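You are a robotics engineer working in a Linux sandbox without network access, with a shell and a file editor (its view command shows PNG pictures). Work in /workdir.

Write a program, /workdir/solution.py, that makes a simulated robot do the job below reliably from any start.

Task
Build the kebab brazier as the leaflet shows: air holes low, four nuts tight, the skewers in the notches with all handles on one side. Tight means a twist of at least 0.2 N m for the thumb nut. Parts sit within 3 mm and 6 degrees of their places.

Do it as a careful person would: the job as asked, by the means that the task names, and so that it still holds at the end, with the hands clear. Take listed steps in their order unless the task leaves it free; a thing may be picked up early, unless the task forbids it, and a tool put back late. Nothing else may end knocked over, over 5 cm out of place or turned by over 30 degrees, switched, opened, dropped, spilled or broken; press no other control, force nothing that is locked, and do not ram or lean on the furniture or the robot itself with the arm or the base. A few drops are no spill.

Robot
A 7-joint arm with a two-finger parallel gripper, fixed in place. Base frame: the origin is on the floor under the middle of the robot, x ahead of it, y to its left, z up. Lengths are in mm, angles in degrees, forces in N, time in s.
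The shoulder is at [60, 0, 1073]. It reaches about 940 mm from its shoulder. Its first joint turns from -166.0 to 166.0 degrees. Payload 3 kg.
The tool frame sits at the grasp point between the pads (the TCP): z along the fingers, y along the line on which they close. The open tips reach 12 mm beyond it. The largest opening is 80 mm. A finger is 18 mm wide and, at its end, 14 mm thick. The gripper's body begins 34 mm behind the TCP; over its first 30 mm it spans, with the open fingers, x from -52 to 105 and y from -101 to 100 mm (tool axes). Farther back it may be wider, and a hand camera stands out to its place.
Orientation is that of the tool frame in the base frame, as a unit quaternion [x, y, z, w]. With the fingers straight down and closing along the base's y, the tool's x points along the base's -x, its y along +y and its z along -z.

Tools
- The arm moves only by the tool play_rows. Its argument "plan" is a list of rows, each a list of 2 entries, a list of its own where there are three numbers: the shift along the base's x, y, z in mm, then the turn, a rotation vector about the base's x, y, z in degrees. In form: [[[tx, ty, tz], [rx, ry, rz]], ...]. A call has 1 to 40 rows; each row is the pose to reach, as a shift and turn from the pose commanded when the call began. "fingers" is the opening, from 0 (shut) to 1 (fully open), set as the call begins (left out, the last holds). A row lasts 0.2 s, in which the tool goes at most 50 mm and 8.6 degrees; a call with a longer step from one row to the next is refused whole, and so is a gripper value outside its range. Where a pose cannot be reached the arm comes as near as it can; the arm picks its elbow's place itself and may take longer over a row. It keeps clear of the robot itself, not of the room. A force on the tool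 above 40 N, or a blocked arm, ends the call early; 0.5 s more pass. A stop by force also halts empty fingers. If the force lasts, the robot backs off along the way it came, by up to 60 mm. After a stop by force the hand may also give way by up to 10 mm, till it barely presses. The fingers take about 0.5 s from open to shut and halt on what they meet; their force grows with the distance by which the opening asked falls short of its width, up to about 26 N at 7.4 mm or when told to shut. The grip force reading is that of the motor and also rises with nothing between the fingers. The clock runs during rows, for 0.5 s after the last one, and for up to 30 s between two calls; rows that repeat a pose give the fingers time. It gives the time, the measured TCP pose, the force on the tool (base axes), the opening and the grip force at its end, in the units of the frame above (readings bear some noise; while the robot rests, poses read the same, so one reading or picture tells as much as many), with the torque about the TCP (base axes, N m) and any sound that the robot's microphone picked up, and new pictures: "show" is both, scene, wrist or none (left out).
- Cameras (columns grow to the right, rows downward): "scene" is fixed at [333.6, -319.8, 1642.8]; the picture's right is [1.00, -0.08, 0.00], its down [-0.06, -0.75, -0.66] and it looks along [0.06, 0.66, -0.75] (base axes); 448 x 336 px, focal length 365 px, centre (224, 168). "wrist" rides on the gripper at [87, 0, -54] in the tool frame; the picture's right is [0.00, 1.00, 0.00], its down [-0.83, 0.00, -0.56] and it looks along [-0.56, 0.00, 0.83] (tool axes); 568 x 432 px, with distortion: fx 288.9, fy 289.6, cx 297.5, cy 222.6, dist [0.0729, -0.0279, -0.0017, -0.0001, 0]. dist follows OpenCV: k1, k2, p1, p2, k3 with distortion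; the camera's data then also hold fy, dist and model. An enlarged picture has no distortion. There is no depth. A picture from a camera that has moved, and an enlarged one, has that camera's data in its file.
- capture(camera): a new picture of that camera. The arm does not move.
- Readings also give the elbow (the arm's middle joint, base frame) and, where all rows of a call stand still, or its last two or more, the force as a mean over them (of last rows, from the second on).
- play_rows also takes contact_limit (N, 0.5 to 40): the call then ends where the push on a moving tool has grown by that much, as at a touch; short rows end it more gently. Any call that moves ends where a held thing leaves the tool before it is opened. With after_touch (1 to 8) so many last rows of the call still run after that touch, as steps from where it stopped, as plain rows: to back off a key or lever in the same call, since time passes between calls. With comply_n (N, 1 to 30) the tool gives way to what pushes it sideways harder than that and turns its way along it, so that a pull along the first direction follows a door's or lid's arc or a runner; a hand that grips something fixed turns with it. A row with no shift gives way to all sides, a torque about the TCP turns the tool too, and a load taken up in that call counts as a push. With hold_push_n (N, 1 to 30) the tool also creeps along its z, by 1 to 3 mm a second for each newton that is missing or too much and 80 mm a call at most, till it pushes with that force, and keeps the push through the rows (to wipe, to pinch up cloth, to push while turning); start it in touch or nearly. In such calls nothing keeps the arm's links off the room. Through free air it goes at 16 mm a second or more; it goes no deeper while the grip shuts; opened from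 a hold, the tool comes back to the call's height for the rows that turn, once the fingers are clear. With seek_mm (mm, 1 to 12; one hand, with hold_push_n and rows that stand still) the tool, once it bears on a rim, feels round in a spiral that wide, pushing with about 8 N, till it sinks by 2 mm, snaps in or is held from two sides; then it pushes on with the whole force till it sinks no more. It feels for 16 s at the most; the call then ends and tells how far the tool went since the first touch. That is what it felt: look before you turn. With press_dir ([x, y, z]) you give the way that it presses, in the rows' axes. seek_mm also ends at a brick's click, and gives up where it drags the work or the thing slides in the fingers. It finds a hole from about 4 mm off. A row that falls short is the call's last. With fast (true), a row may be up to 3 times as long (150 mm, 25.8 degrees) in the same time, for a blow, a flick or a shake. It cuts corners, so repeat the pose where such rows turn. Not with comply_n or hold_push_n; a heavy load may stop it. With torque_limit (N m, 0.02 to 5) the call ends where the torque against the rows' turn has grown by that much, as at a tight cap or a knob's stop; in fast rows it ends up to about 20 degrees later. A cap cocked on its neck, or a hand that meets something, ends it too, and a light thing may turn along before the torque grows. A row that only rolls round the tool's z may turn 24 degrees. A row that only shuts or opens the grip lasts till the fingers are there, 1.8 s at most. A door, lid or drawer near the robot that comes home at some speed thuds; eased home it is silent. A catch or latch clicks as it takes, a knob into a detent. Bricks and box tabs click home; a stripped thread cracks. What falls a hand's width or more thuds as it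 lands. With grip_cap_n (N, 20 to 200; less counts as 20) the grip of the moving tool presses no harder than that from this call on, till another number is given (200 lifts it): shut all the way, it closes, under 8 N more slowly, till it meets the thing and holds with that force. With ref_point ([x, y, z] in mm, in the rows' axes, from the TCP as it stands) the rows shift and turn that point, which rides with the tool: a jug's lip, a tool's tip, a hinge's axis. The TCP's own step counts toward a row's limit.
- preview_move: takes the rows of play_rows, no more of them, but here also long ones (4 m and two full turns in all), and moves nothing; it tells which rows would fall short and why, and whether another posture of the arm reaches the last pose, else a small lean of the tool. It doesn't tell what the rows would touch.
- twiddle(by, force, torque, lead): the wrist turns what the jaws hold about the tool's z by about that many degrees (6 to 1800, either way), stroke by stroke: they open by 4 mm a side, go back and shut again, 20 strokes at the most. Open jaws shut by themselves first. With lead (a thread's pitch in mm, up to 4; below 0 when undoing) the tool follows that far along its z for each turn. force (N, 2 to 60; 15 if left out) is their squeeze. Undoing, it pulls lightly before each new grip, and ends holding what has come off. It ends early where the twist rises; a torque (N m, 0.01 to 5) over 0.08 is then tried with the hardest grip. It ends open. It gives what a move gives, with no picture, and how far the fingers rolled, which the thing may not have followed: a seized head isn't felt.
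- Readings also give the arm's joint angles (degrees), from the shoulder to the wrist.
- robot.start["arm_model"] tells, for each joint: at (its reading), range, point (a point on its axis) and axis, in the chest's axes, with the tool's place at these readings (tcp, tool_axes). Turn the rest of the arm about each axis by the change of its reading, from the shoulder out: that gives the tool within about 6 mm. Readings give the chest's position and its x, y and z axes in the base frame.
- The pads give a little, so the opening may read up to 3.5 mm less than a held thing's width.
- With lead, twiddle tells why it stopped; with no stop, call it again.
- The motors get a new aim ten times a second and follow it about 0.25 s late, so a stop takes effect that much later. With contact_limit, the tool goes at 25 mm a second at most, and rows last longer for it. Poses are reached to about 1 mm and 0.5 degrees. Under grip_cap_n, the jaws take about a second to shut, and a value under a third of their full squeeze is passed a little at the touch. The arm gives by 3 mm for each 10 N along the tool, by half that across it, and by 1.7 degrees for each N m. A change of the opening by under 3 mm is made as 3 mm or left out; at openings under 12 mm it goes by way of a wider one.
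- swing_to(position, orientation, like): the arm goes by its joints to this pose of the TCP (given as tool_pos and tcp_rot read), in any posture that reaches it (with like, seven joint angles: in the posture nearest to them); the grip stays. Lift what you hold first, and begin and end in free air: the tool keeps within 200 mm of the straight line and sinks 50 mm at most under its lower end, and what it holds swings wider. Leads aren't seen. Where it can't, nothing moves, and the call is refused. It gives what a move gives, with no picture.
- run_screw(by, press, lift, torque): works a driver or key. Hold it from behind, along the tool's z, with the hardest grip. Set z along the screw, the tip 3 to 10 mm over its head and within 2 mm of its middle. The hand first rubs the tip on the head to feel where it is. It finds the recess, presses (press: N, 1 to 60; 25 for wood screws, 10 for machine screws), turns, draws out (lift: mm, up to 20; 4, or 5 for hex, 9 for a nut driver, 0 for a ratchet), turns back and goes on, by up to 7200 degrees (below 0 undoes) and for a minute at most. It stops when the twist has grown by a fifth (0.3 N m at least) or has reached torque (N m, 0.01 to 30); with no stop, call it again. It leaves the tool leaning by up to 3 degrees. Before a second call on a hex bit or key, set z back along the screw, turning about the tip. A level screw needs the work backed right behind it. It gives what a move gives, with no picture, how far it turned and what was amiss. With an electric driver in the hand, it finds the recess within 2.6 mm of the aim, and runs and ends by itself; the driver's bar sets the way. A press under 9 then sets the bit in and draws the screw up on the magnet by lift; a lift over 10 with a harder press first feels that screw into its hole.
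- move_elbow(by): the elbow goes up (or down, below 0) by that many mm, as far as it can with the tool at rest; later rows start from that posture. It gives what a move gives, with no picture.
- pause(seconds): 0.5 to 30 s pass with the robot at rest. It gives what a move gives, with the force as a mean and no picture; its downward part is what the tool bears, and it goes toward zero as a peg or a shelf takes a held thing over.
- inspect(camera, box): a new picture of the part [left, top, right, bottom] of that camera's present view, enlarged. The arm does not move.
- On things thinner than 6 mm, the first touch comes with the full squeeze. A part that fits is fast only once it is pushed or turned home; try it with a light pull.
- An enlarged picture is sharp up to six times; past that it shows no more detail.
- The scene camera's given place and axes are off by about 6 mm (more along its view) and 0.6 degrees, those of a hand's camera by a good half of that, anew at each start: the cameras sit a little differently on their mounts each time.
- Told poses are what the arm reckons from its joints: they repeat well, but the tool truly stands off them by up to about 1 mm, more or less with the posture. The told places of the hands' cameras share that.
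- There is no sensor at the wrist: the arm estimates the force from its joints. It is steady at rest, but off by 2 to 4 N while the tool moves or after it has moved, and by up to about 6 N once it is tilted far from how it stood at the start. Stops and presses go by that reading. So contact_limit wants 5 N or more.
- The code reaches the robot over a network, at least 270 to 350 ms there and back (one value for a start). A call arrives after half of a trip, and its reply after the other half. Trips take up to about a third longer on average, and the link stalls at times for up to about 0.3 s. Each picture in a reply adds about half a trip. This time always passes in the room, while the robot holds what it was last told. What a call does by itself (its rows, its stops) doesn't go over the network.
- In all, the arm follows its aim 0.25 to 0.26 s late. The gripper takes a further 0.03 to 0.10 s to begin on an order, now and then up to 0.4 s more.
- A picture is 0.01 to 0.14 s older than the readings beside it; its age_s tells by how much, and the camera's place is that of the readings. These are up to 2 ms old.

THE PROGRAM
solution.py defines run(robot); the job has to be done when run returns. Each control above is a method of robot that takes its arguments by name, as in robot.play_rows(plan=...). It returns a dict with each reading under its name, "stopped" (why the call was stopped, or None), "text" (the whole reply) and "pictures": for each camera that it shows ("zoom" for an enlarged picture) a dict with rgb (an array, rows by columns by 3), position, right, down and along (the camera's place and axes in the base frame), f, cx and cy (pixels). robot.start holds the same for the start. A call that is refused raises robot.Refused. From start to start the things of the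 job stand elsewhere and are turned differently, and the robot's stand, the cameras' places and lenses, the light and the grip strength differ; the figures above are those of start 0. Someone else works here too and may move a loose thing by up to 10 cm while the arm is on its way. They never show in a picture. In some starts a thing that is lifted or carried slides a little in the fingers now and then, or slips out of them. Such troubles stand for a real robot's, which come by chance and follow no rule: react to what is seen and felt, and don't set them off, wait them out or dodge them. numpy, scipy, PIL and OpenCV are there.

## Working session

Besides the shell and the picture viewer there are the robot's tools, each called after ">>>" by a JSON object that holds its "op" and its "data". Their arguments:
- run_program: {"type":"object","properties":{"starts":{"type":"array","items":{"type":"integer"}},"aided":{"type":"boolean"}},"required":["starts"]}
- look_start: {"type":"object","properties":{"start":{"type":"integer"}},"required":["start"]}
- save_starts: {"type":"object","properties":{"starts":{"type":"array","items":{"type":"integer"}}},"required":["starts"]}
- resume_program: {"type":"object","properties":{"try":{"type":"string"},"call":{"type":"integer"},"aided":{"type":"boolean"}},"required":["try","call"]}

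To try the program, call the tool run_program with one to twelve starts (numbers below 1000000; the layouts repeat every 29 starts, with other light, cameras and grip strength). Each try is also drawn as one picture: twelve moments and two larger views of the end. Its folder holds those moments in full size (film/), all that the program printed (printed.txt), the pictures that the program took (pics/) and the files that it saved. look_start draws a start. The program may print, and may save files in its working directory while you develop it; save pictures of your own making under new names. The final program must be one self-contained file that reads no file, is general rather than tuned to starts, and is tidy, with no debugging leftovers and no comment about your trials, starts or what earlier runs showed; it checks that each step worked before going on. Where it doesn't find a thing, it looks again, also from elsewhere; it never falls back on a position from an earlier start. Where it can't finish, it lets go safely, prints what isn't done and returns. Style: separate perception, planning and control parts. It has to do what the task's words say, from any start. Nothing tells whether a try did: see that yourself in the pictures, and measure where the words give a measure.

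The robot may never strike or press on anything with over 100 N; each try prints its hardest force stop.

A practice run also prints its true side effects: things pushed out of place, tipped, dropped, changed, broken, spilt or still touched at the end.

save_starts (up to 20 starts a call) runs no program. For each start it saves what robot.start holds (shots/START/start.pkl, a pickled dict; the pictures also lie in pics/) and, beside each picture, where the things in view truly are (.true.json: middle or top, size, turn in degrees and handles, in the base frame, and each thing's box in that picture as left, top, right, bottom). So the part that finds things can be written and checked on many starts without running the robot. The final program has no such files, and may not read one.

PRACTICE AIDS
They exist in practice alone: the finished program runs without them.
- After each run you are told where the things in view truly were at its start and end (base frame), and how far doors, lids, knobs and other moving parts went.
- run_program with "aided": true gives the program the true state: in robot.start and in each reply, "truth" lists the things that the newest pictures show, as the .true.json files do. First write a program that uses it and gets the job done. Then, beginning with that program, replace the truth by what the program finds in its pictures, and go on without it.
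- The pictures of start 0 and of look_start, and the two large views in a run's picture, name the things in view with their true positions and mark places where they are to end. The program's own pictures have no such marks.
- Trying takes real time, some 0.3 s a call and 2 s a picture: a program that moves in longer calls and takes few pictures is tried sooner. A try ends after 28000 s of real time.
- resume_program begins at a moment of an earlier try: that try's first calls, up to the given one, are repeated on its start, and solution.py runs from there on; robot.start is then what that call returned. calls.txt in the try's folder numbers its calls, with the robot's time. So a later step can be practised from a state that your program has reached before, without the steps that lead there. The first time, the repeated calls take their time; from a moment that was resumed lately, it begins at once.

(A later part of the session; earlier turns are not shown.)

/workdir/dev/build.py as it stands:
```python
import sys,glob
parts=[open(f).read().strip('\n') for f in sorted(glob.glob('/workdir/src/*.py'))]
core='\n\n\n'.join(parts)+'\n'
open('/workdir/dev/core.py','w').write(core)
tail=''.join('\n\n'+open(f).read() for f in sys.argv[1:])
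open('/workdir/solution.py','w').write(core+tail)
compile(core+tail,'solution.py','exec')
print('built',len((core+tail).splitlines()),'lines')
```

```bash
cd /workdir; sed -n 1010,1500p solution.py
```

```text
        return [thing for thing in self.things if thing.kind in kinds]

    def solid(self, *without):
        return Solid.union([thing.solid for thing in self.things if thing not in without])

    def loose(self, *kinds):
        return [thing for thing in self.of_kind(*kinds) if thing.carrier is not self.base]

    def is_over_base(self, thing):
        return bool(np.all(np.abs(transform(inverse(self.base.pose), thing.centre)[:2]) < BASE.size[:2] / 2))

    def riders(self, carrier):
        return [thing for thing in self.things if thing.carrier is carrier]

    def move(self, thing, frame):
        for rider in self.riders(thing):
            rider.pose = frame @ inverse(thing.pose) @ rider.pose
        thing.pose = frame

    def missing(self):
        return [kind for kind, count in STOCK.items() if len(self.of_kind(kind)) < count]

    def doubt(self, *things):
        self.doubtful += [thing for thing in things if thing not in self.doubtful]

    def forget(self, thing):
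        if thing in self.things:
            self.things.remove(thing)
            thing.stand = thing.pose
        if thing not in self.lost:
            self.lost.append(thing)

    def vacant(self, kind):
        """The seats of a kind that are still empty."""
        seated = [thing.pose for thing in self.of_kind(kind) if thing.carrier is self.base]
        seats = [self.base.pose @ seat for seat in SEATS[kind]]
        return [seat for seat in seats if all(distance(seat, taken) > 15 for taken in seated)]

    def take_stock(self, views, strictness=1.0):
        """Find the things that are still missing."""
        space = ColourSpace(views, self.base.pose[:3, 3], 750)
        for kind in self.missing():
            for thing in self.discover(kind, space, STOCK[kind] - len(self.of_kind(kind)), strictness):
                if kind is RACK:
                    self.things += [Thing(plate, thing.pose @ place, thing) for plate, place in RACK_LOAD]

    def discover(self, kind, space, count, strictness):
        guesses = [guess for stance in kind.stances
                   for guess in space.search(kind.patches, stance, kind.folds, 0.25 * strictness)]
        found = []
        for _, guess in sorted(guesses, key=lambda entry: -entry[0]):
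            if len(found) < count and not self.is_taken(kind, guess):
                fit = self.examine(kind, guess, space.views)
                if fit.support > 0.4 * strictness and not self.is_taken(kind, fit.pose):
                    found.append(Thing(kind, fit.pose))
                    self.things.append(found[-1])
        return found

    def is_taken(self, kind, frame):
        """Whether a known thing stands where this one is thought to show its colour."""
        points = transform(frame, kind.patches[0].solid.skin(10.0))
        alike = [thing for thing in self.things if set(thing.kind.colours) & set(kind.colours)]
        taken = self.solid().grown(1) + Solid.union(thing.solid.grown((2, 2, 30)) for thing in alike)
        return taken.contains(points).mean() > 0.3

    def is_borne(self, kind, frame):
        """Whether a thing would lie on the table or on something, at a pose."""
        height, skin = lowest(kind.solid.at(frame)) - self.table, transform(frame, kind.skin)
        return height > -5 and (height < 2 and tilt_of(frame) < 4 or self.solid().gap(skin.T) < 5)

    def laid(self, frame, stance):
        """A stance on the table, at a pose's place and heading."""
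        return level_pose(*frame[:2, 3], self.table, yaw_of(frame)) @ shift(*-stance[:2, 3]) @ stance

    def examine(self, kind, guess, views):
        """The best fit of a thing near a rough guess."""
        middle = pose(kind.patches[0].solid.frames[:, :3, 3].mean(0))
        views = nearest_views(views, transform(guess, middle[:3, 3]))
        others = self.solid()

        def fit(features, start, spread, search):
            return fit_pose(views, features, start, spread, search, middle, others)

        if kind is SKEWER:
            guess = fit(kind.features[:1], guess, (8, 5, 8, 0, 8, 8), 7).pose
            ways = [guess @ middle @ turn(z=way) @ inverse(middle) for way in (0, 180)]
            laid = [self.laid(way @ middle, stance @ middle) for way in ways for stance in kind.stances[:2]]
            resting = [fit(kind.features, each @ inverse(middle), (4, 3, 0, 0, 0, 3), 6) for each in laid]
            free = [fit(kind.features, way @ middle @ turn(y=dip) @ inverse(middle), (3, 2, 3, 0, 6, 3), 6)
                    for way in ways for dip in (-5, 0, 5)]
            fits = resting + [each._replace(count=0.9 * each.count) for each in free
                              if all(distance(each.pose, other.pose) > 7 or angle(each.pose, other.pose) > 3.5
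                                     for other in resting)]
            fits = [each for each in fits if self.is_borne(kind, each.pose)] or resting
        elif kind is RACK:
            edges, faces = ([piece for plate, place in RACK_LOAD for piece in placed(place, plate.details[index].shape)]
                            for index in (0, 1))
            features = [Feature(edges, STEEL), Feature(faces + kind.features[0].shape, WOOD)]
            rough = max((fit(features, guess @ shift(along), (10, 3, 0, 0, 0, 2), 6) for along in (-16, -8, 0, 8, 16)),
                        key=lambda each: each.count).pose
            guess = max(kind.twins(rough), key=lambda twin: break_in_edge(views, twin @ shift(0, -SLOT_PITCH, 65)))
            fits = [fit(features, guess, (3, 3, 0, 0, 0, 1), 3)]
        elif kind is NUT:
            fits = [fit(kind.features, guess @ shift(3 * x, 3 * y), (5, 5, 0, 0, 0, 0), 4) for x, y in CORNERS]
        elif kind is POST:
            fits = [fit(kind.features, guess @ turn(z=yaw), (5, 5, 0, 0, 0, 20), 5) for yaw in (0, 30, 60)]
        elif kind is GRATE:
            bed = [Feature(kind.patches[0].solid.corners(), IRON)]
            rough = max((fit(bed, guess @ shift(along, across), (7, 7, 0, 0, 0, 4), 7)
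                         for along, across in product((0, -12, 12), repeat=2)), key=merit).pose
            fits = [fit(kind.features, rough @ shift(along), (3, 3, 0, 0, 0, 1.5), 3) for along in range(-16, 17, 4)]
        elif kind is LEAFLET:
            fits = [fit(kind.features, guess, (15, 15, 0, 0, 0, 4), 15)]
        else:
            fits = [fit(kind.features, guess @ shift(along, across), (7, 7, 0, 0, 0, 4), 7)
                    for along, across in product((0, -10, 10, -20, 20), (0, -8, 8) if kind is REST else [0])]
        return max(fits, key=lambda each: each.count)


# ----------------------------------------------------------------------------
# Perception: following a known thing from close by
# ----------------------------------------------------------------------------

def is_slotted(thing, rack):
    skin = transform(inverse(rack.pose), thing.skin)
    foot = skin[skin[:, 2] < RACK.size[2] - 4]
    return (thing.kind in PLATES and len(foot) > 10 and np.abs(wrap(foot[:, 1], SLOT_PITCH)).mean() < 7
            and np.all(np.abs(foot.mean(0)[:2]) < RACK.size[:2] / 2)
            and abs(thing.pose[:3, 1] @ rack.pose[:3, 1]) > 0.96)


def track_standing(scene, thing, views, search, held=NOTHING):
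    """The fit of a thing that should still be about where it was. A plate in the rack may lean to either side."""
    kind = thing.kind
    toppled = tilt_of(thing.pose) > 12
    features = kind.marks if toppled else kind.details if scene.is_over_base(thing) else kind.features
    if is_slotted(thing, scene.rack):
        pivot = pose(thing.skin[np.argsort(thing.skin[:, 2])[:20]].mean(0), scene.rack.pose[:3, :3])
        spread = (search, 0.7, 0, 0.6 * search, 0, 0.5)
        steps = [move(x=way * search) for move in (shift, turn) for way in both(0.8)]
    else:
        pivot = level_pose(*thing.centre, yaw_of(thing.pose))
        spread = (search, search, 0, 0, 0, {POST: 8.0, NUT: 8.0 * toppled}.get(kind, 1.5))
        steps = [pose(0.8 * search * heading(way)) for way in range(0, 360, 90)]
    pivot, others = inverse(thing.pose) @ pivot, (scene.solid(thing) + held).grown(-0.5)
    fits = [fit_pose(views, features, thing.pose, spread, search, pivot, others)]
    for step in steps if fits[0].support < 0.7 else ():
        start = thing.pose @ pivot @ step @ inverse(pivot)
        fits.append(fit_pose(views, features, start, spread, search / 2, pivot, others))
    return max(fits, key=lambda fit: fit.count * (1.15 if fit is fits[0] else 1))


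def end_support(scene, thing, view):
    """The share of a thing's crosswise edges that show. Its sides look the same wherever it has slid along them."""
    found = []
    for feature in thing.kind.features:
        points, pixels, normals = outline(view, feature.shape, thing.pose, scene.solid(thing), 2.0)
        lengthwise = unit(view.project(transform(thing.pose @ shift(1), points)) - pixels)
        crosswise = np.abs(np.sum(lengthwise * normals, axis=1)) > 0.7
        found += list(np.isfinite(find_edges(view, feature.colour, pixels[crosswise], normals[crosswise], 2.5)))
    return np.mean(found) if len(found) > 5 else 1.0


def track_base(scene, base, views, guess, held=NOTHING):
    """The fit of the base with the posts and nuts on it. Its rim alone is easily taken for its shadow."""
    riders, onto_base = scene.riders(base), inverse(base.pose)
    features = BASE.details + [Feature(placed(onto_base @ thing.pose, feature.shape), feature.colour)
                               for thing in riders if thing.kind in (POST, NUT) for feature in thing.kind.features]
    others = scene.solid(base, *riders) + held
    work = Solid.union(thing.solid for thing in riders).at(onto_base).grown(-2.5)

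    def fit(start):
        return fit_pose(views, features, start, (1, 1, 0, 0, 0, 0.3), 3, others=others + work.at(start))

    unmoved = fit(guess)
    if unmoved.support > 0.7:
        return unmoved
    moved = max((fit(pose(3.5 * heading(way)) @ guess) for way in range(0, 360, 45)), key=merit)
    return moved if moved.count > 1.35 * unmoved.count else unmoved


def track_holder(scene, holder, views, guess, held=NOTHING, asides=(0, 10, -10)):
    """The fit of the rack or the skewers' rest. It may have been pushed aside, so its rim is sought first."""
    features, others = holder.kind.features, scene.solid(holder) + held

    def fit(shown, start, search):
        return fit_pose(views, shown, start, np.array([1, 1, 0, 0, 0, 0.3]) * search / 3, search, others=others)

    starts = [guess] + [fit(features[:1], guess @ shift(y=aside), 13).pose for aside in asides]
    return max((fit(features, start, 3) for start in starts), key=lambda each: each.count)


def track_slots(scene, place, view, held):
    """A plate's place, moved to where its two posts truly stand."""
    posts = sorted(scene.of_kind(POST), key=lambda post: distance(post.pose, place))[:2]
    ends, seen = [], []
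    for post in posts:
        ends.append(place @ shift(transform(inverse(place), post.centre)[0]))
        fit = track_standing(scene, post, [view], 2, held)
        trust = fit.count / (fit.count + 8) * (fit.support > 0.5 and distance(fit.pose, ends[-1]) < 4)
        seen.append(blend(ends[-1], fit.pose, trust)[:3, 3])
    skew = bearing(seen[1] - seen[0]) - bearing((ends[1] - ends[0])[:3, 3])
    return level_pose(*np.mean(seen, axis=0), yaw_of(place) + skew)


def has_swung(plate, view, tool):
    """Whether the near top corner of a held plate has left its place in the picture."""
    end = np.sign(plate.pose[:3, 0] @ tool[:3, 0]) * plate.kind.size[0] / 2
    corner = transform(plate.pose, box([end], spaced(-0.6, 0.6, 0.3), [plate.kind.size[2]]))
    pixels = view.project(corner)
    onward = view.project(corner + 1.8 * tool[:3, 0]) - pixels
    return np.isfinite(find_edges(view, MIRROR, pixels, unit(onward), np.linalg.norm(onward[0]))).mean() < 0.5


def track_held(scene, thing, view, tool):
    """The fit of a thing between the pads, where it may have slid and swung."""
    kind, pivot = thing.kind, inverse(thing.pose) @ tool
    features, others = kind.details, scene.solid()
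    if roll_of(pivot) > 45:
        starts = [tool @ turn(x=roll) @ inverse(pivot) for roll in (0, 5, -5, 10, -10)]
        return max((fit_pose([view], kind.marks, start, (2, 0.4, 2, 4, 4, 1), 4, pivot, others) for start in starts),
                   key=merit)

    def likelihood(fit):
        moved = inverse(tool) @ fit.pose @ pivot
        return fit.support - 0.005 * (distance(moved, np.eye(4)) + angle(moved, np.eye(4)))

    starts = [tool @ shift(x, 0, z) @ turn(y=swing) @ inverse(pivot) for swing in (0, 2.5, -2.5, 5, -5)
              for x, z in ((0, 0), (2, 0), (-2, 0), (4, 0), (-4, 0), (0, 3), (0, 6), (0, 9))]
    rough = max((fit_pose([view], features, start, (1, 0.4, 1, 0.3, 1, 0.3), 1.5, pivot, others) for start in starts),
                key=likelihood)
    return fit_pose([view], features, rough.pose, (3, 0.4, 5, 0.3, 3, 0.3), 0.5, pivot, others)


# ----------------------------------------------------------------------------
# Perception: finding a thing that has fallen or been moved, however it lies
# ----------------------------------------------------------------------------

Fall = namedtuple("Fall", "attitudes variants likenesses")


def leanings(rolls, pitches):
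    return [turn(y=pitch) @ turn(x=roll) for roll, pitch in product(rolls, pitches)]


def slides(*lengths):
    return [shift(length) for length in lengths]


FLIP = leanings((0, 180), [0])
ROLLS = leanings(range(0, 360, 15), [0])
HOLES_HIGH = [shift(z=36) @ turn(x=180)]
RAIL_ROLLS = leanings((0, 20, -20, 45, -45, 90, -90, 124, -124), [0])
NUT_TURNS = FLIP + [turn(z=yaw) @ turn(y=80) for yaw in range(0, 360, 45)]
POST_TURNS = [turn(z=roll) for roll in (0, 30, 60)]
FALLS = {POST: Fall(leanings([0], (0, 40, 70, 90)), POST_TURNS, POST_TURNS),
         LONG_PLATE: Fall(leanings([90], range(0, 41, 5)), ROLLS, slides(0, 22, -22, 44, -44) + HOLES_HIGH),
         SHORT_PLATE: Fall(leanings([90], range(0, 91, 15)), ROLLS, slides(0, 26, -26) + HOLES_HIGH),
         GRATE: Fall(leanings((0, 20, 40), (0, 12, -12, 25, -25)), slides(0, 4, -4), slides(0, 12, -12, 24, -24)),
         RAIL: Fall(leanings([0], (0, 7, 15, 25, 40)), RAIL_ROLLS, RAIL_ROLLS + slides(12, -12, 38, -38, 76, -76)),
         NUT: Fall(FLIP, NUT_TURNS, NUT_TURNS),
         SKEWER: Fall(leanings([0], (0, 15, 35, 60)), [turn(), turn(z=180)], leanings([0], (0, 5, -5, 10, -10)))}


REPOSES = {POST: [POST.resting(turn(y=tilt)) for tilt in (0, 90)],
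           GRATE: [np.eye(4)],
           RAIL: [RAIL.resting(turn(x=roll)) for roll in (0, 90, 124)],
           NUT: [NUT.resting(turn(y=tilt)) for tilt in (0, 73, 180)],
           SKEWER: SKEWER.stances[:1],
           **{kind: [kind.resting(turn(x=90))] for kind in PLATES}}


def seek_fallen(scene, kind, space, hints=(), tries=5):
    """The best free fit of a kind of thing: at the hinted poses, or where its colour shows unaccounted for."""
    fall, others = FALLS[kind], scene.solid().grown(-1)
    middle = kind.patches[0].solid.frames[:, :3, 3].mean(0)
    swing = float(np.clip(1200 / kind.size.max(), 6, 25))
    spread = {NUT: (7, 7, 7, 25, 25, 0), SKEWER: (7, 7, 7, 0, 10, 10)}.get(kind, (7, 7, 7, 15, swing, swing))

    def fit(start, search):
        views = nearest_views(space.views, transform(start, middle))
        found = fit_pose(views, kind.marks, start, spread, search, pose(middle), others)
        skin = transform(found.pose, kind.skin)
        sunk = (skin[:, 2] < scene.table - 6) | others.grown(-2).contains(skin)
        return found if sunk.mean() < 0.1 else found._replace(count=0)

    def best(start, changes, search):
        return max((fit(start @ about(middle, change), search) for change in changes), key=merit)

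    hinted = max((fit(hint, 5) for hint in hints), key=merit, default=None)
    fits = [best(hinted.pose, fall.likenesses, 4)] if hinted else []
    guesses = [guess for attitude in fall.attitudes
               for guess in space.search(kind.patches, kind.resting(attitude), 1, 0.2, lifts=14, count=3)]
    guesses = [guess for _, guess in sorted(guesses, key=lambda entry: -entry[0])]
    for attempt in range(tries):
        if not guesses or attempt and any(each.support > 0.75 and each.count > kind.size.max() for each in fits):
            break
        guess = guesses.pop(0)
        fits.append(best(best(guess, fall.variants, 7).pose, fall.likenesses, 4))
        guesses = [other for other in guesses if distance(other, guess) > 10 or angle(other, guess) > 15]
    return max(fits, key=merit, default=Fit(np.eye(4), 0, 0))


def levelled(kind, frame):
    """A round thing's pose, turned about its own axis till its y lies level."""
    if kind is SKEWER:
        return frame @ turn(x=np.degrees(np.arctan2(-frame[2, 1], frame[2, 2])))
    return frame @ turn(z=np.degrees(np.arctan2(frame[2, 1], frame[2, 0]))) if kind is NUT else frame


def lay_downs(scene, kind, frame):
    """A pose set down on the bare table in each attitude that is stable there, with the slant and drop it takes."""
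    frame = levelled(kind, frame)
    centre = transform(frame, kind.middle)
    for repose in REPOSES[kind]:
        upward = max((twin[:3, :3] @ repose[2, :3] for twin in kind.twins(frame)), key=lambda way: way[2])
        slant = np.degrees(np.arccos(min(upward[2], 1)))
        drop = centre[2] - scene.table - transform(repose, kind.middle)[2]
        yield slant, drop, shift(z=-drop) @ about(centre, turn(*slant * unit(np.cross(upward, UP)))) @ frame


def laid_down(scene, kind, frame):
    return min(lay_downs(scene, kind, frame), key=lambda way: way[0])[2]


def reposed(scene, kind, fit, views):
    """A fit set down on the bare table, if the pictures agree."""
    others, levels = scene.solid().grown(-1), []
    propped = others.gap(transform(fit.pose, kind.skin).T) < 6
    for slant, drop, laid in lay_downs(scene, kind, fit.pose):
        if slant < (18 if propped else 35) and abs(drop) < 12:
            centre = transform(laid, kind.middle)
            level = fit_pose(nearest_views(views, centre), kind.marks, laid, (6, 6, 0, 0, 0, 5), 6,
                             inverse(laid) @ pose(centre), others)
            if level.count > 0.75 * fit.count and not others.grown(-2).contains(transform(level.pose, kind.skin)).any():
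                levels.append(level)
    return max(levels, key=merit, default=fit)


def is_seated(kind, frame, seat):
    along, across, up = transform(inverse(seat), transform(frame, kind.middle)) - kind.middle
    raised = NUT_TRAVEL + 5 if kind is NUT else 0
    return (np.hypot(along, across) < (2.5 if kind in (GRATE, SKEWER) else 4) and -4 < up < 3.5 + raised
            and min(angle(frame, twin) for twin in kind.twins(seat)) < (12 if kind in (NUT, POST) else 5))


def stood_in_slot(kind, frame, rack):
    """A plate's pose with its foot in the rack's nearest slot, leaning so that its top edge stays where it is."""
    upright = rack.pose @ in_slot(kind, inverse(rack.pose) @ frame)
    aside = transform(inverse(upright) @ frame, kind.size * UP)[1]
    return upright @ turn(x=-np.degrees(aside / kind.size[2]))


def settle(scene, thing, frame, views):
    """Take a lost thing back into the scene at a pose: in a seat, in the rack, on the table or anyhow."""
    kind = thing.kind
    thing.pose, thing.carrier, thing.tight = levelled(kind, frame), None, False
    seats = [seat for seat in scene.vacant(kind) if is_seated(kind, thing.pose, seat)]
    if seats:
        thing.pose, thing.carrier = (pose(frame[:3, 3], seats[0][:3, :3]) if kind is NUT else seats[0]), scene.base
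    elif kind in PLATES:
        thing.carrier = scene.rack if is_slotted(thing, scene.rack) else None
        if thing.carrier and tilt_of(frame) < 12:
            thing.pose = stood_in_slot(kind, frame, scene.rack)
    elif kind is not SKEWER and tilt_of(frame) < 12 and abs(frame[2, 3] - scene.table) < 5:
        upright = scene.examine(kind, scene.laid(thing.pose, np.eye(4)), views)
        if kind in (NUT, POST) or tilt_of(frame) < 4:
            thing.pose = upright.pose
    thing.fallen |= kind is not SKEWER and tilt_of(thing.pose) > 12
    scene.lost.remove(thing)
    scene.things.append(thing)


def seek_lost(scene, views, centre, reach):
    """Seek the lost things round a point; gives those that were found."""
    found = []
    for thing in list(scene.lost):
        space = ColourSpace(views, np.r_[centre[:2], scene.table], reach, 140, known=scene.things, quorum=2.5)
        slots = [scene.rack.pose @ slot for kind, slot in RACK_LOAD if kind is thing.kind]
        usual = [place for place in [thing.stand] + scene.vacant(thing.kind) + slots
                 if all(distance(place, other.pose) > 10 for other in scene.of_kind(thing.kind))]
        fit = reposed(scene, thing.kind, seek_fallen(scene, thing.kind, space, [thing.pose] + usual), views)
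        if fit.count and tilt_of(fit.pose) < 12:
            usual.append(fit.pose)
        plain = max((track_standing(scene, Thing(thing.kind, place), nearest_views(views, place[:3, 3]), 6)
                     for place in usual), key=merit, default=fit)
        if plain.count > 40 and plain.support > max(0.6, fit.support - 0.1):
            fit = plain
        if fit.support > 0.5 and fit.count > max(40, 0.6 * thing.kind.size.max()):
            settle(scene, thing, fit.pose, views)
            found.append(thing)
    return found


def follow_carrier(scene, carrier, views):
    """Bring the pose of the base, the rack or the skewers' rest up to date."""
    kind, riders = carrier.kind, scene.riders(carrier)

    def fit_near(guess, around):
        near = nearest_views(views, guess[:3, 3])
        if kind is BASE:
            return track_base(scene, carrier, near, guess)
        return track_holder(around, carrier, near, guess, asides=(0, 10, -10, 22, -22))

    fit = fit_near(carrier.pose, scene)
    if fit.tried > 150 and fit.support < 0.45:
        rest = scene.supposing([carrier, *riders])
        space = ColourSpace(views, carrier.pose[:3, 3], 260, 30, known=rest.things)
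        guesses = [min(kind.twins(guess), key=lambda twin: angle(twin, carrier.pose))
                   for _, guess in space.search(kind.patches[:1], np.eye(4), kind.folds, count=3)]
        fit = max([fit] + [fit_near(guess, rest) for guess in guesses], key=merit)
    if fit.count > 100 and fit.support > 0.35:
        scene.move(carrier, fit.pose)


def review(scene, views, suspect):
    """Find a suspect thing anew, and with it all round it that is no longer as it was."""
    place = suspect.centre
    if suspect.kind in STEPS:
        scene.forget(suspect)
    near = [thing for thing in scene.things if thing.solid.gap(suspect.skin.T) < 115]
    for thing in near:
        if thing.kind in (BASE, RACK, REST):
            follow_carrier(scene, thing, views)
    for thing in near:
        if thing.kind in STEPS and (thing.carrier is not scene.base or thing.kind is suspect.kind):
            search = 7 if thing.carrier is scene.rack else 4
            fit = track_standing(scene, thing, nearest_views(views, thing.centre), search)
            if fit.tried > 40 and fit.support < {scene.base: 0.35, scene.rack: 0.5, None: 0.65}[thing.carrier]:
                scene.forget(thing)
            elif fit.tried > 40 and thing.carrier is not scene.base:
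                thing.pose = fit.pose
    seek_lost(scene, views, place, 330)


# ----------------------------------------------------------------------------
# Planning: the arm's kinematics
# ----------------------------------------------------------------------------

class Kinematics:
    """Forward and inverse kinematics, with the elbow kept up unless the wrist needs it aside."""

    STRETCH_MARGIN = 4.0
    JOINT_MARGIN = np.array([10.0, 8.0, 10.0, 6.0, 10.0, 8.0, 8.0])
    SWIVELS = (0, 30, -30, 60, -60)

    def __init__(self, start):
        model = start["arm_model"]
        chest = pose(start["chest position"], np.array(start["chest axes"], float).T)
        self.rest = np.array(model["at"], float)
        self.limits = np.array(model["range"], float)
        self.points = transform(chest, model["point"])
        self.axes = unit(np.array(model["axis"], float) @ chest[:3, :3].T)
        self.tool = chest @ pose(model["tcp"], Rotation.from_matrix(np.array(model["tool_axes"]).T).as_matrix())
        self.shoulder = self.points[1]
        self.span = np.linalg.norm(self.points[3] - self.points[1]) + np.linalg.norm(self.points[5] - self.points[3])
        wrist = transform(inverse(self.tool), self.points[5])
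        self.wrist_back, self.wrist_aside = -wrist[2], np.hypot(wrist[0], wrist[1])

    def chain(self, joints):
        """The tool's pose and each joint's point and axis."""
        frame, points, axes = np.eye(4), [], []
        for point, axis, change in zip(self.points, self.axes, joints - self.rest):
            points.append(frame[:3, :3] @ point + frame[:3, 3])
            axes.append(frame[:3, :3] @ axis)
            link = turn(*(axis * change))
            link[:3, 3] = point - link[:3, :3] @ point
            frame = frame @ link
        return frame @ self.tool, np.array(points), np.array(axes)

    def forward(self, joints):
        return self.chain(joints)[0]

    def way(self, start, end, step):
        """The tool's poses as the joints go evenly from one posture to another, by at most step degrees."""
        return [self.forward(start + share * (end - start))
                for share in spaced(0, 1, step / max(np.abs(end - start).max(), step))]

    def slack(self, tool):
        """How many mm of the arm's length are to spare at a pose."""
        shoulder = transform(inverse(tool), self.shoulder)
        aside = np.hypot(shoulder[0], shoulder[1]) - self.wrist_aside
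        return self.span - self.STRETCH_MARGIN - np.hypot(aside, shoulder[2] + self.wrist_back)

    def azimuth(self, point):
        return bearing(point - self.shoulder)

    def radius(self, point):
        return float(np.linalg.norm((point - self.shoulder)[:2]))

    def leeway(self, joints):
```

```bash
cd /workdir; python3 dev/build.py dev/tail_log.py; df -h /workdir | tail -1
```

```text
built 2910 lines
/dev/vda        252G  9.4G   72G  12% /
```

>>> {"op": "run_program", "data": {"starts": [203,204,205,206,207,208,209,210,211,212], "aided": true}}

```text
start 203: the program ran to its end; ended at 1604 s after 530 calls; force stops 0; side effects: none; picture: runs/052_start203/film.png
truly, at the start (base frame, mm): corner post middle [287.0, 336.0, 771.0], turned -158.0 degrees; corner post middle [423.0, 654.0, 771.0], turned -127.0 degrees; corner post middle [183.0, 349.0, 771.0], turned -143.0 degrees; corner post middle [464.0, 529.0, 771.0], turned 22.0 degrees; long plate middle [212.0, 778.0, 775.0], turned -50.0 degrees; short plate middle [139.0, 800.0, 775.0], turned -50.0 degrees; notched rail middle [4.0, 521.0, 749.0], turned -48.0 degrees; long plate middle [244.0, 805.0, 775.0], turned -50.0 degrees; short plate middle [222.0, 702.0, 775.0], turned -50.0 degrees; notched rail middle [51.0, 549.0, 749.0], turned -47.0 degrees; coal grate middle [103.0, 623.0, 766.0], turned -36.0 degrees; short skewer middle [498.0, 275.0, 764.0], turned -46.0 degrees; short skewer middle [696.0, 111.0, 746.0], turned -28.0 degrees; short skewer middle [592.0, 257.0, 764.0], turned -47.0 degrees; short skewer middle [623.0, 225.0, 764.0], turned -47.0 degrees; short skewer middle [653.0, 193.0, 764.0], turned -47.0 degrees
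truly, at the end (base frame, mm): corner post middle [422.0, 331.0, 789.0], turned -135.0 degrees; corner post middle [338.0, 571.0, 789.0], turned 135.0 degrees; corner post middle [260.0, 494.0, 789.0], turned -135.0 degrees; corner post middle [500.0, 408.0, 789.0], turned 45.0 degrees; long plate middle [342.0, 413.0, 788.0], turned -45.0 degrees; short plate middle [299.0, 533.0, 788.0], turned 45.0 degrees; notched rail middle [341.0, 412.0, 829.0], turned -45.0 degrees; long plate middle [419.0, 490.0, 788.0], turned -45.0 degrees; short plate middle [461.0, 370.0, 788.0], turned 45.0 degrees; notched rail middle [420.0, 490.0, 829.0], turned -45.0 degrees; coal grate middle [380.0, 451.0, 784.0], turned -45.0 degrees; short skewer middle [310.0, 488.0, 829.0], turned -45.0 degrees; short skewer middle [417.0, 381.0, 829.0], turned -45.0 degrees; short skewer middle [338.0, 462.0, 829.0], turned -45.0 degrees; short skewer middle [365.0, 436.0, 829.0], turned -45.0 degrees; short skewer middle [391.0, 408.0, 829.0], turned -45.0 degrees

start 204: the program ran to its end; ended at 1668 s after 552 calls; force stops 0; side effects: none; picture: runs/052_start204/film.png
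truly, at the start (base frame, mm): corner post middle [562.0, 615.0, 771.0], turned -60.0 degrees; corner post middle [580.0, 106.0, 771.0], turned 66.0 degrees; corner post middle [512.0, 313.0, 771.0], turned -76.0 degrees; corner post middle [300.0, 449.0, 771.0], turned 48.0 degrees; long plate middle [394.0, 706.0, 775.0], turned -37.0 degrees; short plate middle [317.0, 710.0, 775.0], turned -37.0 degrees; notched rail middle [166.0, 485.0, 749.0], turned -47.0 degrees; long plate middle [419.0, 739.0, 775.0], turned -37.0 degrees; short plate middle [420.0, 634.0, 775.0], turned -37.0 degrees; notched rail middle [165.0, 557.0, 749.0], turned -46.0 degrees; coal grate middle [279.0, 588.0, 766.0], turned -52.0 degrees; short skewer middle [701.0, 279.0, 766.0], turned -37.0 degrees; short skewer middle [772.0, 278.0, 764.0], turned -36.0 degrees; short skewer middle [808.0, 252.0, 764.0], turned -36.0 degrees; short skewer middle [887.0, 101.0, 746.0], turned -56.0 degrees; short skewer middle [879.0, 200.0, 764.0], turned -36.0 degrees
truly, at the end (base frame, mm): corner post middle [516.0, 535.0, 789.0], turned 134.0 degrees; corner post middle [597.0, 294.0, 789.0], turned 44.0 degrees; corner post middle [676.0, 370.0, 789.0], turned -136.0 degrees; corner post middle [436.0, 459.0, 789.0], turned -46.0 degrees; long plate middle [517.0, 376.0, 788.0], turned -46.0 degrees; short plate middle [476.0, 497.0, 788.0], turned 44.0 degrees; notched rail middle [596.0, 453.0, 829.0], turned -46.0 degrees; long plate middle [596.0, 452.0, 788.0], turned -46.0 degrees; short plate middle [637.0, 332.0, 788.0], turned -136.0 degrees; notched rail middle [517.0, 377.0, 829.0], turned -46.0 degrees; coal grate middle [557.0, 415.0, 784.0], turned -46.0 degrees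; short skewer middle [539.0, 398.0, 829.0], turned -46.0 degrees; short skewer middle [487.0, 453.0, 829.0], turned -46.0 degrees; short skewer middle [513.0, 426.0, 829.0], turned -46.0 degrees; short skewer middle [593.0, 344.0, 829.0], turned -46.0 degrees; short skewer middle [567.0, 371.0, 829.0], turned -46.0 degrees

start 205: the program ran to its end; ended at 1585 s after 577 calls; force stops 0; side effects: none; picture: runs/052_start205/film.png
truly, at the start (base frame, mm): corner post middle [446.0, 274.0, 771.0], turned -31.0 degrees; corner post middle [420.0, 315.0, 771.0], turned 107.0 degrees; corner post middle [413.0, 217.0, 771.0], turned -41.0 degrees; corner post middle [339.0, 395.0, 771.0], turned 25.0 degrees; long plate middle [340.0, 664.0, 775.0], turned -43.0 degrees; short plate middle [264.0, 677.0, 775.0], turned -43.0 degrees; notched rail middle [129.0, 460.0, 749.0], turned -53.0 degrees; long plate middle [368.0, 694.0, 775.0], turned -43.0 degrees; short plate middle [357.0, 589.0, 775.0], turned -43.0 degrees; notched rail middle [177.0, 498.0, 749.0], turned -45.0 degrees; coal grate middle [276.0, 541.0, 766.0], turned -52.0 degrees; short skewer middle [793.0, -17.0, 746.0], turned 126.0 degrees; short skewer middle [671.0, 216.0, 746.0], turned -20.0 degrees; short skewer middle [793.0, 204.0, 764.0], turned -50.0 degrees; short skewer middle [821.0, 170.0, 764.0], turned -50.0 degrees; short skewer middle [849.0, 136.0, 764.0], turned -50.0 degrees
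truly, at the end (base frame, mm): corner post middle [479.0, 501.0, 789.0], turned 44.0 degrees; corner post middle [642.0, 338.0, 789.0], turned -135.0 degrees; corner post middle [564.0, 260.0, 789.0], turned 45.0 degrees; corner post middle [401.0, 423.0, 789.0], turned -135.0 degrees; long plate middle [483.0, 341.0, 788.0], turned -45.0 degrees; short plate middle [440.0, 463.0, 788.0], turned -135.0 degrees; notched rail middle [483.0, 341.0, 829.0], turned -45.0 degrees; long plate middle [560.0, 419.0, 788.0], turned -45.0 degrees; short plate middle [603.0, 299.0, 788.0], turned -135.0 degrees; notched rail middle [560.0, 418.0, 829.0], turned -45.0 degrees; coal grate middle [522.0, 380.0, 784.0], turned -45.0 degrees; short skewer middle [557.0, 308.0, 829.0], turned -45.0 degrees; short skewer middle [451.0, 418.0, 829.0], turned -45.0 degrees; short skewer middle [478.0, 391.0, 829.0], turned -45.0 degrees; short skewer middle [506.0, 364.0, 829.0], turned -45.0 degrees; short skewer middle [533.0, 338.0, 829.0], turned -45.0 degrees

start 206: the program ran to its end; ended at 2144 s after 846 calls; force stops 0; side effects: none; picture: runs/052_start206/film.png
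truly, at the start (base frame, mm): corner post middle [105.0, 503.0, 771.0], turned 134.0 degrees; corner post middle [385.0, 354.0, 771.0], turned 38.0 degrees; corner post middle [531.0, 156.0, 771.0], turned -106.0 degrees; corner post middle [393.0, 430.0, 771.0], turned 93.0 degrees; long plate middle [359.0, 748.0, 775.0], turned -53.0 degrees; short plate middle [287.0, 773.0, 775.0], turned -53.0 degrees; notched rail middle [123.0, 553.0, 749.0], turned -42.0 degrees; long plate middle [392.0, 774.0, 775.0], turned -53.0 degrees; short plate middle [364.0, 672.0, 775.0], turned -53.0 degrees; notched rail middle [222.0, 529.0, 749.0], turned -49.0 degrees; coal grate middle [300.0, 612.0, 766.0], turned 131.0 degrees; short skewer middle [792.0, 83.0, 746.0], turned 124.0 degrees; short skewer middle [613.0, 294.0, 746.0], turned -34.0 degrees; short skewer middle [770.0, 316.0, 764.0], turned -53.0 degrees; short skewer middle [756.0, 198.0, 764.0], turned -45.0 degrees; short skewer middle [787.0, 167.0, 764.0], turned -45.0 degrees
truly, at the end (base frame, mm): corner post middle [401.0, 493.0, 789.0], turned 45.0 degrees; corner post middle [479.0, 571.0, 789.0], turned 45.0 degrees; corner post middle [564.0, 330.0, 789.0], turned -45.0 degrees; corner post middle [641.0, 408.0, 789.0], turned 134.0 degrees; long plate middle [483.0, 412.0, 788.0], turned -45.0 degrees; short plate middle [440.0, 532.0, 788.0], turned 45.0 degrees; notched rail middle [483.0, 411.0, 829.0], turned -45.0 degrees; long plate middle [561.0, 490.0, 788.0], turned -45.0 degrees; short plate middle [603.0, 369.0, 788.0], turned -135.0 degrees; notched rail middle [560.0, 490.0, 829.0], turned -45.0 degrees; coal grate middle [523.0, 451.0, 784.0], turned 135.0 degrees; short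 skewer middle [558.0, 379.0, 829.0], turned -45.0 degrees; short skewer middle [452.0, 488.0, 829.0], turned -45.0 degrees; short skewer middle [478.0, 461.0, 829.0], turned -45.0 degrees; short skewer middle [505.0, 434.0, 829.0], turned -45.0 degrees; short skewer middle [532.0, 407.0, 829.0], turned -45.0 degrees

start 207: the program ran to its end; ended at 1074 s after 482 calls; force stops 2, the hardest at 51 N; side effects: none; picture: runs/052_start207/film.png
truly, at the start (base frame, mm): corner post middle [493.0, 163.0, 771.0], turned -16.0 degrees; corner post middle [317.0, 389.0, 771.0], turned 57.0 degrees; corner post middle [406.0, 327.0, 771.0], turned 2.0 degrees; corner post middle [545.0, 532.0, 771.0], turned -85.0 degrees; long plate middle [352.0, 668.0, 775.0], turned -60.0 degrees; short plate middle [284.0, 702.0, 775.0], turned -60.0 degrees; notched rail middle [110.0, 457.0, 749.0], turned 134.0 degrees; long plate middle [389.0, 688.0, 775.0], turned -60.0 degrees; short plate middle [348.0, 591.0, 775.0], turned -60.0 degrees; notched rail middle [158.0, 497.0, 749.0], turned -53.0 degrees; coal grate middle [205.0, 578.0, 766.0], turned 136.0 degrees; short skewer middle [682.0, 280.0, 764.0], turned -30.0 degrees; short skewer middle [720.0, 258.0, 764.0], turned -30.0 degrees; short skewer middle [812.0, 58.0, 746.0], turned -47.0 degrees; short skewer middle [733.0, 145.0, 760.0], turned -47.0 degrees; short skewer middle [834.0, 191.0, 764.0], turned -30.0 degrees
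truly, at the end (base frame, mm): corner post middle [565.0, 261.0, 789.0], turned -45.0 degrees; long plate middle [483.0, 341.0, 788.0], turned -45.0 degrees; short plate middle [300.0, 705.0, 775.0], turned -49.0 degrees; notched rail middle [110.0, 457.0, 749.0], turned 134.0 degrees; long plate middle [438.0, 631.0, 852.0], turned 41.0 degrees; notched rail middle [158.0, 497.0, 749.0], turned -53.0 degrees; coal grate middle [205.0, 578.0, 766.0], turned 136.0 degrees; short skewer middle [-13.0, 674.0, 746.0], turned 113.0 degrees; short skewer middle [720.0, 258.0, 764.0], turned -30.0 degrees; short skewer middle [812.0, 58.0, 746.0], turned -47.0 degrees; short skewer middle [733.0, 145.0, 760.0], turned -47.0 degrees; short skewer middle [834.0, 191.0, 764.0], turned -30.0 degrees; thumb nut middle [346.0, 453.0, 753.0], turned 58.0 degrees; thumb nut middle [544.0, 122.0, 753.0], turned -142.0 degrees; thumb nut middle [546.0, 27.0, 753.0], turned -11.0 degrees; plate holder middle [374.0, 685.0, 750.0], turned -49.0 degrees
Not done: the fingers did not close on the long plate.
1 long plate(s) not in place
2 short plate(s) not in place
1 grate(s) not in place
2 rail(s) not in place
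4 nut(s) not in place
5 skewer(s) not in place

start 208: the program ran to its end; ended at 1584 s after 560 calls; force stops 0; side effects: none; picture: runs/052_start208/film.png
truly, at the start (base frame, mm): corner post middle [319.0, 316.0, 771.0], turned 151.0 degrees; corner post middle [497.0, 580.0, 771.0], turned 99.0 degrees; corner post middle [586.0, 288.0, 771.0], turned 129.0 degrees; corner post middle [592.0, 483.0, 771.0], turned -68.0 degrees; long plate middle [309.0, 712.0, 775.0], turned -59.0 degrees; short plate middle [240.0, 745.0, 775.0], turned -59.0 degrees; notched rail middle [90.0, 496.0, 749.0], turned -44.0 degrees; long plate middle [345.0, 733.0, 775.0], turned -59.0 degrees; short plate middle [306.0, 635.0, 775.0], turned -59.0 degrees; notched rail middle [177.0, 480.0, 749.0], turned -45.0 degrees; coal grate middle [191.0, 629.0, 766.0], turned -46.0 degrees; short skewer middle [664.0, 264.0, 764.0], turned -34.0 degrees; short skewer middle [513.0, 71.0, 746.0], turned -149.0 degrees; short skewer middle [738.0, 259.0, 764.0], turned 130.0 degrees; short skewer middle [773.0, 190.0, 764.0], turned -34.0 degrees; short skewer middle [855.0, 133.0, 746.0], turned 116.0 degrees
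truly, at the end (base frame, mm): corner post middle [529.0, 295.0, 789.0], turned -135.0 degrees; corner post middle [443.0, 535.0, 789.0], turned 135.0 degrees; corner post middle [606.0, 373.0, 789.0], turned 135.0 degrees; corner post middle [365.0, 457.0, 789.0], turned -135.0 degrees; long plate middle [447.0, 375.0, 788.0], turned -45.0 degrees; short plate middle [404.0, 497.0, 788.0], turned -135.0 degrees; notched rail middle [448.0, 376.0, 829.0], turned -45.0 degrees; long plate middle [525.0, 453.0, 788.0], turned -45.0 degrees; short plate middle [568.0, 334.0, 788.0], turned -135.0 degrees; notched rail middle [525.0, 453.0, 829.0], turned -45.0 degrees; coal grate middle [486.0, 414.0, 784.0], turned -45.0 degrees; short skewer middle [471.0, 399.0, 829.0], turned -45.0 degrees; short skewer middle [496.0, 372.0, 829.0], turned -45.0 degrees; short skewer middle [441.0, 424.0, 829.0], turned -45.0 degrees; short skewer middle [415.0, 452.0, 829.0], turned -45.0 degrees; short skewer middle [522.0, 343.0, 829.0], turned -45.0 degrees

start 209: the program ran to its end; ended at 1511 s after 550 calls; force stops 0; side effects: none; picture: runs/052_start209/film.png
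truly, at the start (base frame, mm): corner post middle [582.0, 588.0, 771.0], turned 54.0 degrees; corner post middle [222.0, 389.0, 771.0], turned -36.0 degrees; corner post middle [641.0, 504.0, 771.0], turned -119.0 degrees; corner post middle [672.0, 453.0, 771.0], turned 128.0 degrees; long plate middle [414.0, 648.0, 775.0], turned -45.0 degrees; short plate middle [339.0, 664.0, 775.0], turned -45.0 degrees; notched rail middle [216.0, 449.0, 749.0], turned -45.0 degrees; long plate middle [443.0, 677.0, 775.0], turned -45.0 degrees; short plate middle [429.0, 573.0, 775.0], turned -45.0 degrees; notched rail middle [296.0, 432.0, 749.0], turned -47.0 degrees; coal grate middle [314.0, 550.0, 766.0], turned 130.0 degrees; short skewer middle [723.0, 198.0, 764.0], turned -42.0 degrees; short skewer middle [696.0, 241.0, 746.0], turned -40.0 degrees; short skewer middle [789.0, 140.0, 764.0], turned -42.0 degrees; short skewer middle [821.0, 111.0, 764.0], turned -42.0 degrees; short skewer middle [872.0, 12.0, 746.0], turned 144.0 degrees
truly, at the end (base frame, mm): corner post middle [550.0, 501.0, 789.0], turned 45.0 degrees; corner post middle [472.0, 423.0, 789.0], turned 46.0 degrees; corner post middle [713.0, 338.0, 789.0], turned 45.0 degrees; corner post middle [634.0, 260.0, 789.0], turned -135.0 degrees; long plate middle [554.0, 342.0, 788.0], turned -45.0 degrees; short plate middle [512.0, 463.0, 788.0], turned -135.0 degrees; notched rail middle [554.0, 341.0, 829.0], turned -45.0 degrees; long plate middle [631.0, 419.0, 788.0], turned -45.0 degrees; short plate middle [674.0, 300.0, 788.0], turned -135.0 degrees; notched rail middle [631.0, 420.0, 829.0], turned -45.0 degrees; coal grate middle [593.0, 380.0, 784.0], turned 135.0 degrees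; short skewer middle [522.0, 418.0, 829.0], turned -45.0 degrees; short skewer middle [576.0, 364.0, 829.0], turned -45.0 degrees; short skewer middle [549.0, 391.0, 829.0], turned -45.0 degrees; short skewer middle [603.0, 337.0, 829.0], turned -45.0 degrees; short skewer middle [629.0, 309.0, 829.0], turned -45.0 degrees

start 210: the program ran to its end; ended at 1891 s after 639 calls; force stops 0; side effects: none; picture: runs/052_start210/film.png
truly, at the start (base frame, mm): corner post middle [122.0, 743.0, 771.0], turned -62.0 degrees; corner post middle [444.0, 221.0, 771.0], turned 30.0 degrees; corner post middle [409.0, 351.0, 771.0], turned -118.0 degrees; corner post middle [490.0, 254.0, 771.0], turned 102.0 degrees; long plate middle [371.0, 701.0, 775.0], turned -55.0 degrees; short plate middle [300.0, 729.0, 775.0], turned -55.0 degrees; notched rail middle [102.0, 535.0, 749.0], turned 138.0 degrees; long plate middle [405.0, 725.0, 775.0], turned -55.0 degrees; short plate middle [374.0, 624.0, 775.0], turned -55.0 degrees; notched rail middle [165.0, 565.0, 749.0], turned -49.0 degrees; coal grate middle [253.0, 611.0, 766.0], turned -42.0 degrees; short skewer middle [719.0, 311.0, 764.0], turned -52.0 degrees; short skewer middle [865.0, 128.0, 746.0], turned -41.0 degrees; short skewer middle [774.0, 243.0, 764.0], turned -52.0 degrees; short skewer middle [803.0, 308.0, 766.0], turned 127.0 degrees; short skewer middle [844.0, 221.0, 764.0], turned 122.0 degrees
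truly, at the end (base frame, mm): corner post middle [564.0, 331.0, 789.0], turned -135.0 degrees; corner post middle [642.0, 409.0, 789.0], turned -45.0 degrees; corner post middle [478.0, 571.0, 789.0], turned -45.0 degrees; corner post middle [400.0, 493.0, 789.0], turned 45.0 degrees; long plate middle [482.0, 412.0, 788.0], turned -45.0 degrees; short plate middle [439.0, 532.0, 788.0], turned 45.0 degrees; notched rail middle [483.0, 411.0, 829.0], turned 135.0 degrees; long plate middle [560.0, 491.0, 788.0], turned -45.0 degrees; short plate middle [604.0, 371.0, 788.0], turned -135.0 degrees; notched rail middle [561.0, 490.0, 829.0], turned -45.0 degrees; coal grate middle [522.0, 451.0, 784.0], turned -45.0 degrees; short skewer middle [478.0, 461.0, 829.0], turned -45.0 degrees; short skewer middle [505.0, 435.0, 829.0], turned -45.0 degrees; short skewer middle [451.0, 488.0, 829.0], turned -45.0 degrees; short skewer middle [532.0, 407.0, 829.0], turned -45.0 degrees; short skewer middle [558.0, 380.0, 829.0], turned -45.0 degrees

start 211: the program ran to its end; ended at 1737 s after 617 calls; force stops 0; side effects: none; picture: runs/052_start211/film.png
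truly, at the start (base frame, mm): corner post middle [588.0, 608.0, 771.0], turned -98.0 degrees; corner post middle [412.0, 480.0, 771.0], turned 122.0 degrees; corner post middle [513.0, 343.0, 771.0], turned 117.0 degrees; corner post middle [679.0, 511.0, 771.0], turned 112.0 degrees; long plate middle [420.0, 691.0, 775.0], turned -43.0 degrees; short plate middle [345.0, 704.0, 775.0], turned -43.0 degrees; notched rail middle [180.0, 566.0, 749.0], turned -43.0 degrees; long plate middle [449.0, 721.0, 775.0], turned -43.0 degrees; short plate middle [438.0, 616.0, 775.0], turned -43.0 degrees; notched rail middle [258.0, 549.0, 749.0], turned -45.0 degrees; coal grate middle [315.0, 596.0, 766.0], turned -45.0 degrees; short skewer middle [746.0, 247.0, 764.0], turned -44.0 degrees; short skewer middle [778.0, 216.0, 764.0], turned -44.0 degrees; short skewer middle [612.0, 238.0, 746.0], turned -44.0 degrees; short skewer middle [827.0, 176.0, 764.0], turned -46.0 degrees; short skewer middle [872.0, 124.0, 764.0], turned -44.0 degrees
truly, at the end (base frame, mm): corner post middle [549.0, 572.0, 789.0], turned -45.0 degrees; corner post middle [472.0, 493.0, 789.0], turned -45.0 degrees; corner post middle [635.0, 331.0, 789.0], turned 45.0 degrees; corner post middle [712.0, 409.0, 789.0], turned -45.0 degrees; long plate middle [554.0, 412.0, 788.0], turned -45.0 degrees; short plate middle [511.0, 532.0, 788.0], turned 45.0 degrees; notched rail middle [553.0, 413.0, 829.0], turned -45.0 degrees; long plate middle [631.0, 490.0, 788.0], turned -45.0 degrees; short plate middle [674.0, 370.0, 788.0], turned -135.0 degrees; notched rail middle [632.0, 490.0, 829.0], turned -45.0 degrees; coal grate middle [592.0, 451.0, 784.0], turned -45.0 degrees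; short skewer middle [523.0, 489.0, 829.0], turned -45.0 degrees; short skewer middle [549.0, 462.0, 829.0], turned -45.0 degrees; short skewer middle [576.0, 435.0, 829.0], turned -45.0 degrees; short skewer middle [603.0, 408.0, 829.0], turned -45.0 degrees; short skewer middle [630.0, 381.0, 829.0], turned -45.0 degrees

start 212: the program ran to its end; ended at 1620 s after 584 calls; force stops 0; side effects: none; picture: runs/052_start212/film.png
truly, at the start (base frame, mm): corner post middle [453.0, 311.0, 771.0], turned 141.0 degrees; corner post middle [604.0, 196.0, 771.0], turned -16.0 degrees; corner post middle [194.0, 417.0, 771.0], turned 29.0 degrees; corner post middle [454.0, 238.0, 771.0], turned 54.0 degrees; long plate middle [419.0, 681.0, 775.0], turned -37.0 degrees; short plate middle [342.0, 686.0, 775.0], turned -37.0 degrees; notched rail middle [220.0, 454.0, 749.0], turned -46.0 degrees; long plate middle [444.0, 715.0, 775.0], turned -37.0 degrees; short plate middle [445.0, 609.0, 775.0], turned -37.0 degrees; notched rail middle [243.0, 527.0, 749.0], turned -38.0 degrees; coal grate middle [321.0, 583.0, 766.0], turned -47.0 degrees; short skewer middle [739.0, 236.0, 764.0], turned -44.0 degrees; short skewer middle [770.0, 206.0, 764.0], turned -44.0 degrees; short skewer middle [802.0, 175.0, 764.0], turned -44.0 degrees; short skewer middle [834.0, 144.0, 764.0], turned -44.0 degrees; short skewer middle [909.0, 83.0, 746.0], turned 139.0 degrees
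truly, at the end (base frame, mm): corner post middle [550.0, 501.0, 789.0], turned -133.0 degrees; corner post middle [713.0, 339.0, 789.0], turned 45.0 degrees; corner post middle [472.0, 423.0, 789.0], turned -135.0 degrees; corner post middle [635.0, 260.0, 789.0], turned 135.0 degrees; long plate middle [554.0, 341.0, 788.0], turned -45.0 degrees; short plate middle [511.0, 462.0, 788.0], turned 45.0 degrees; notched rail middle [554.0, 342.0, 829.0], turned -45.0 degrees; long plate middle [632.0, 420.0, 788.0], turned -45.0 degrees; short plate middle [675.0, 300.0, 788.0], turned -135.0 degrees; notched rail middle [632.0, 420.0, 829.0], turned -45.0 degrees; coal grate middle [593.0, 381.0, 784.0], turned -45.0 degrees; short skewer middle [604.0, 338.0, 829.0], turned -45.0 degrees; short skewer middle [522.0, 419.0, 829.0], turned -45.0 degrees; short skewer middle [549.0, 391.0, 829.0], turned -45.0 degrees; short skewer middle [576.0, 364.0, 829.0], turned -45.0 degrees; short skewer middle [629.0, 309.0, 829.0], turned -45.0 degrees
```

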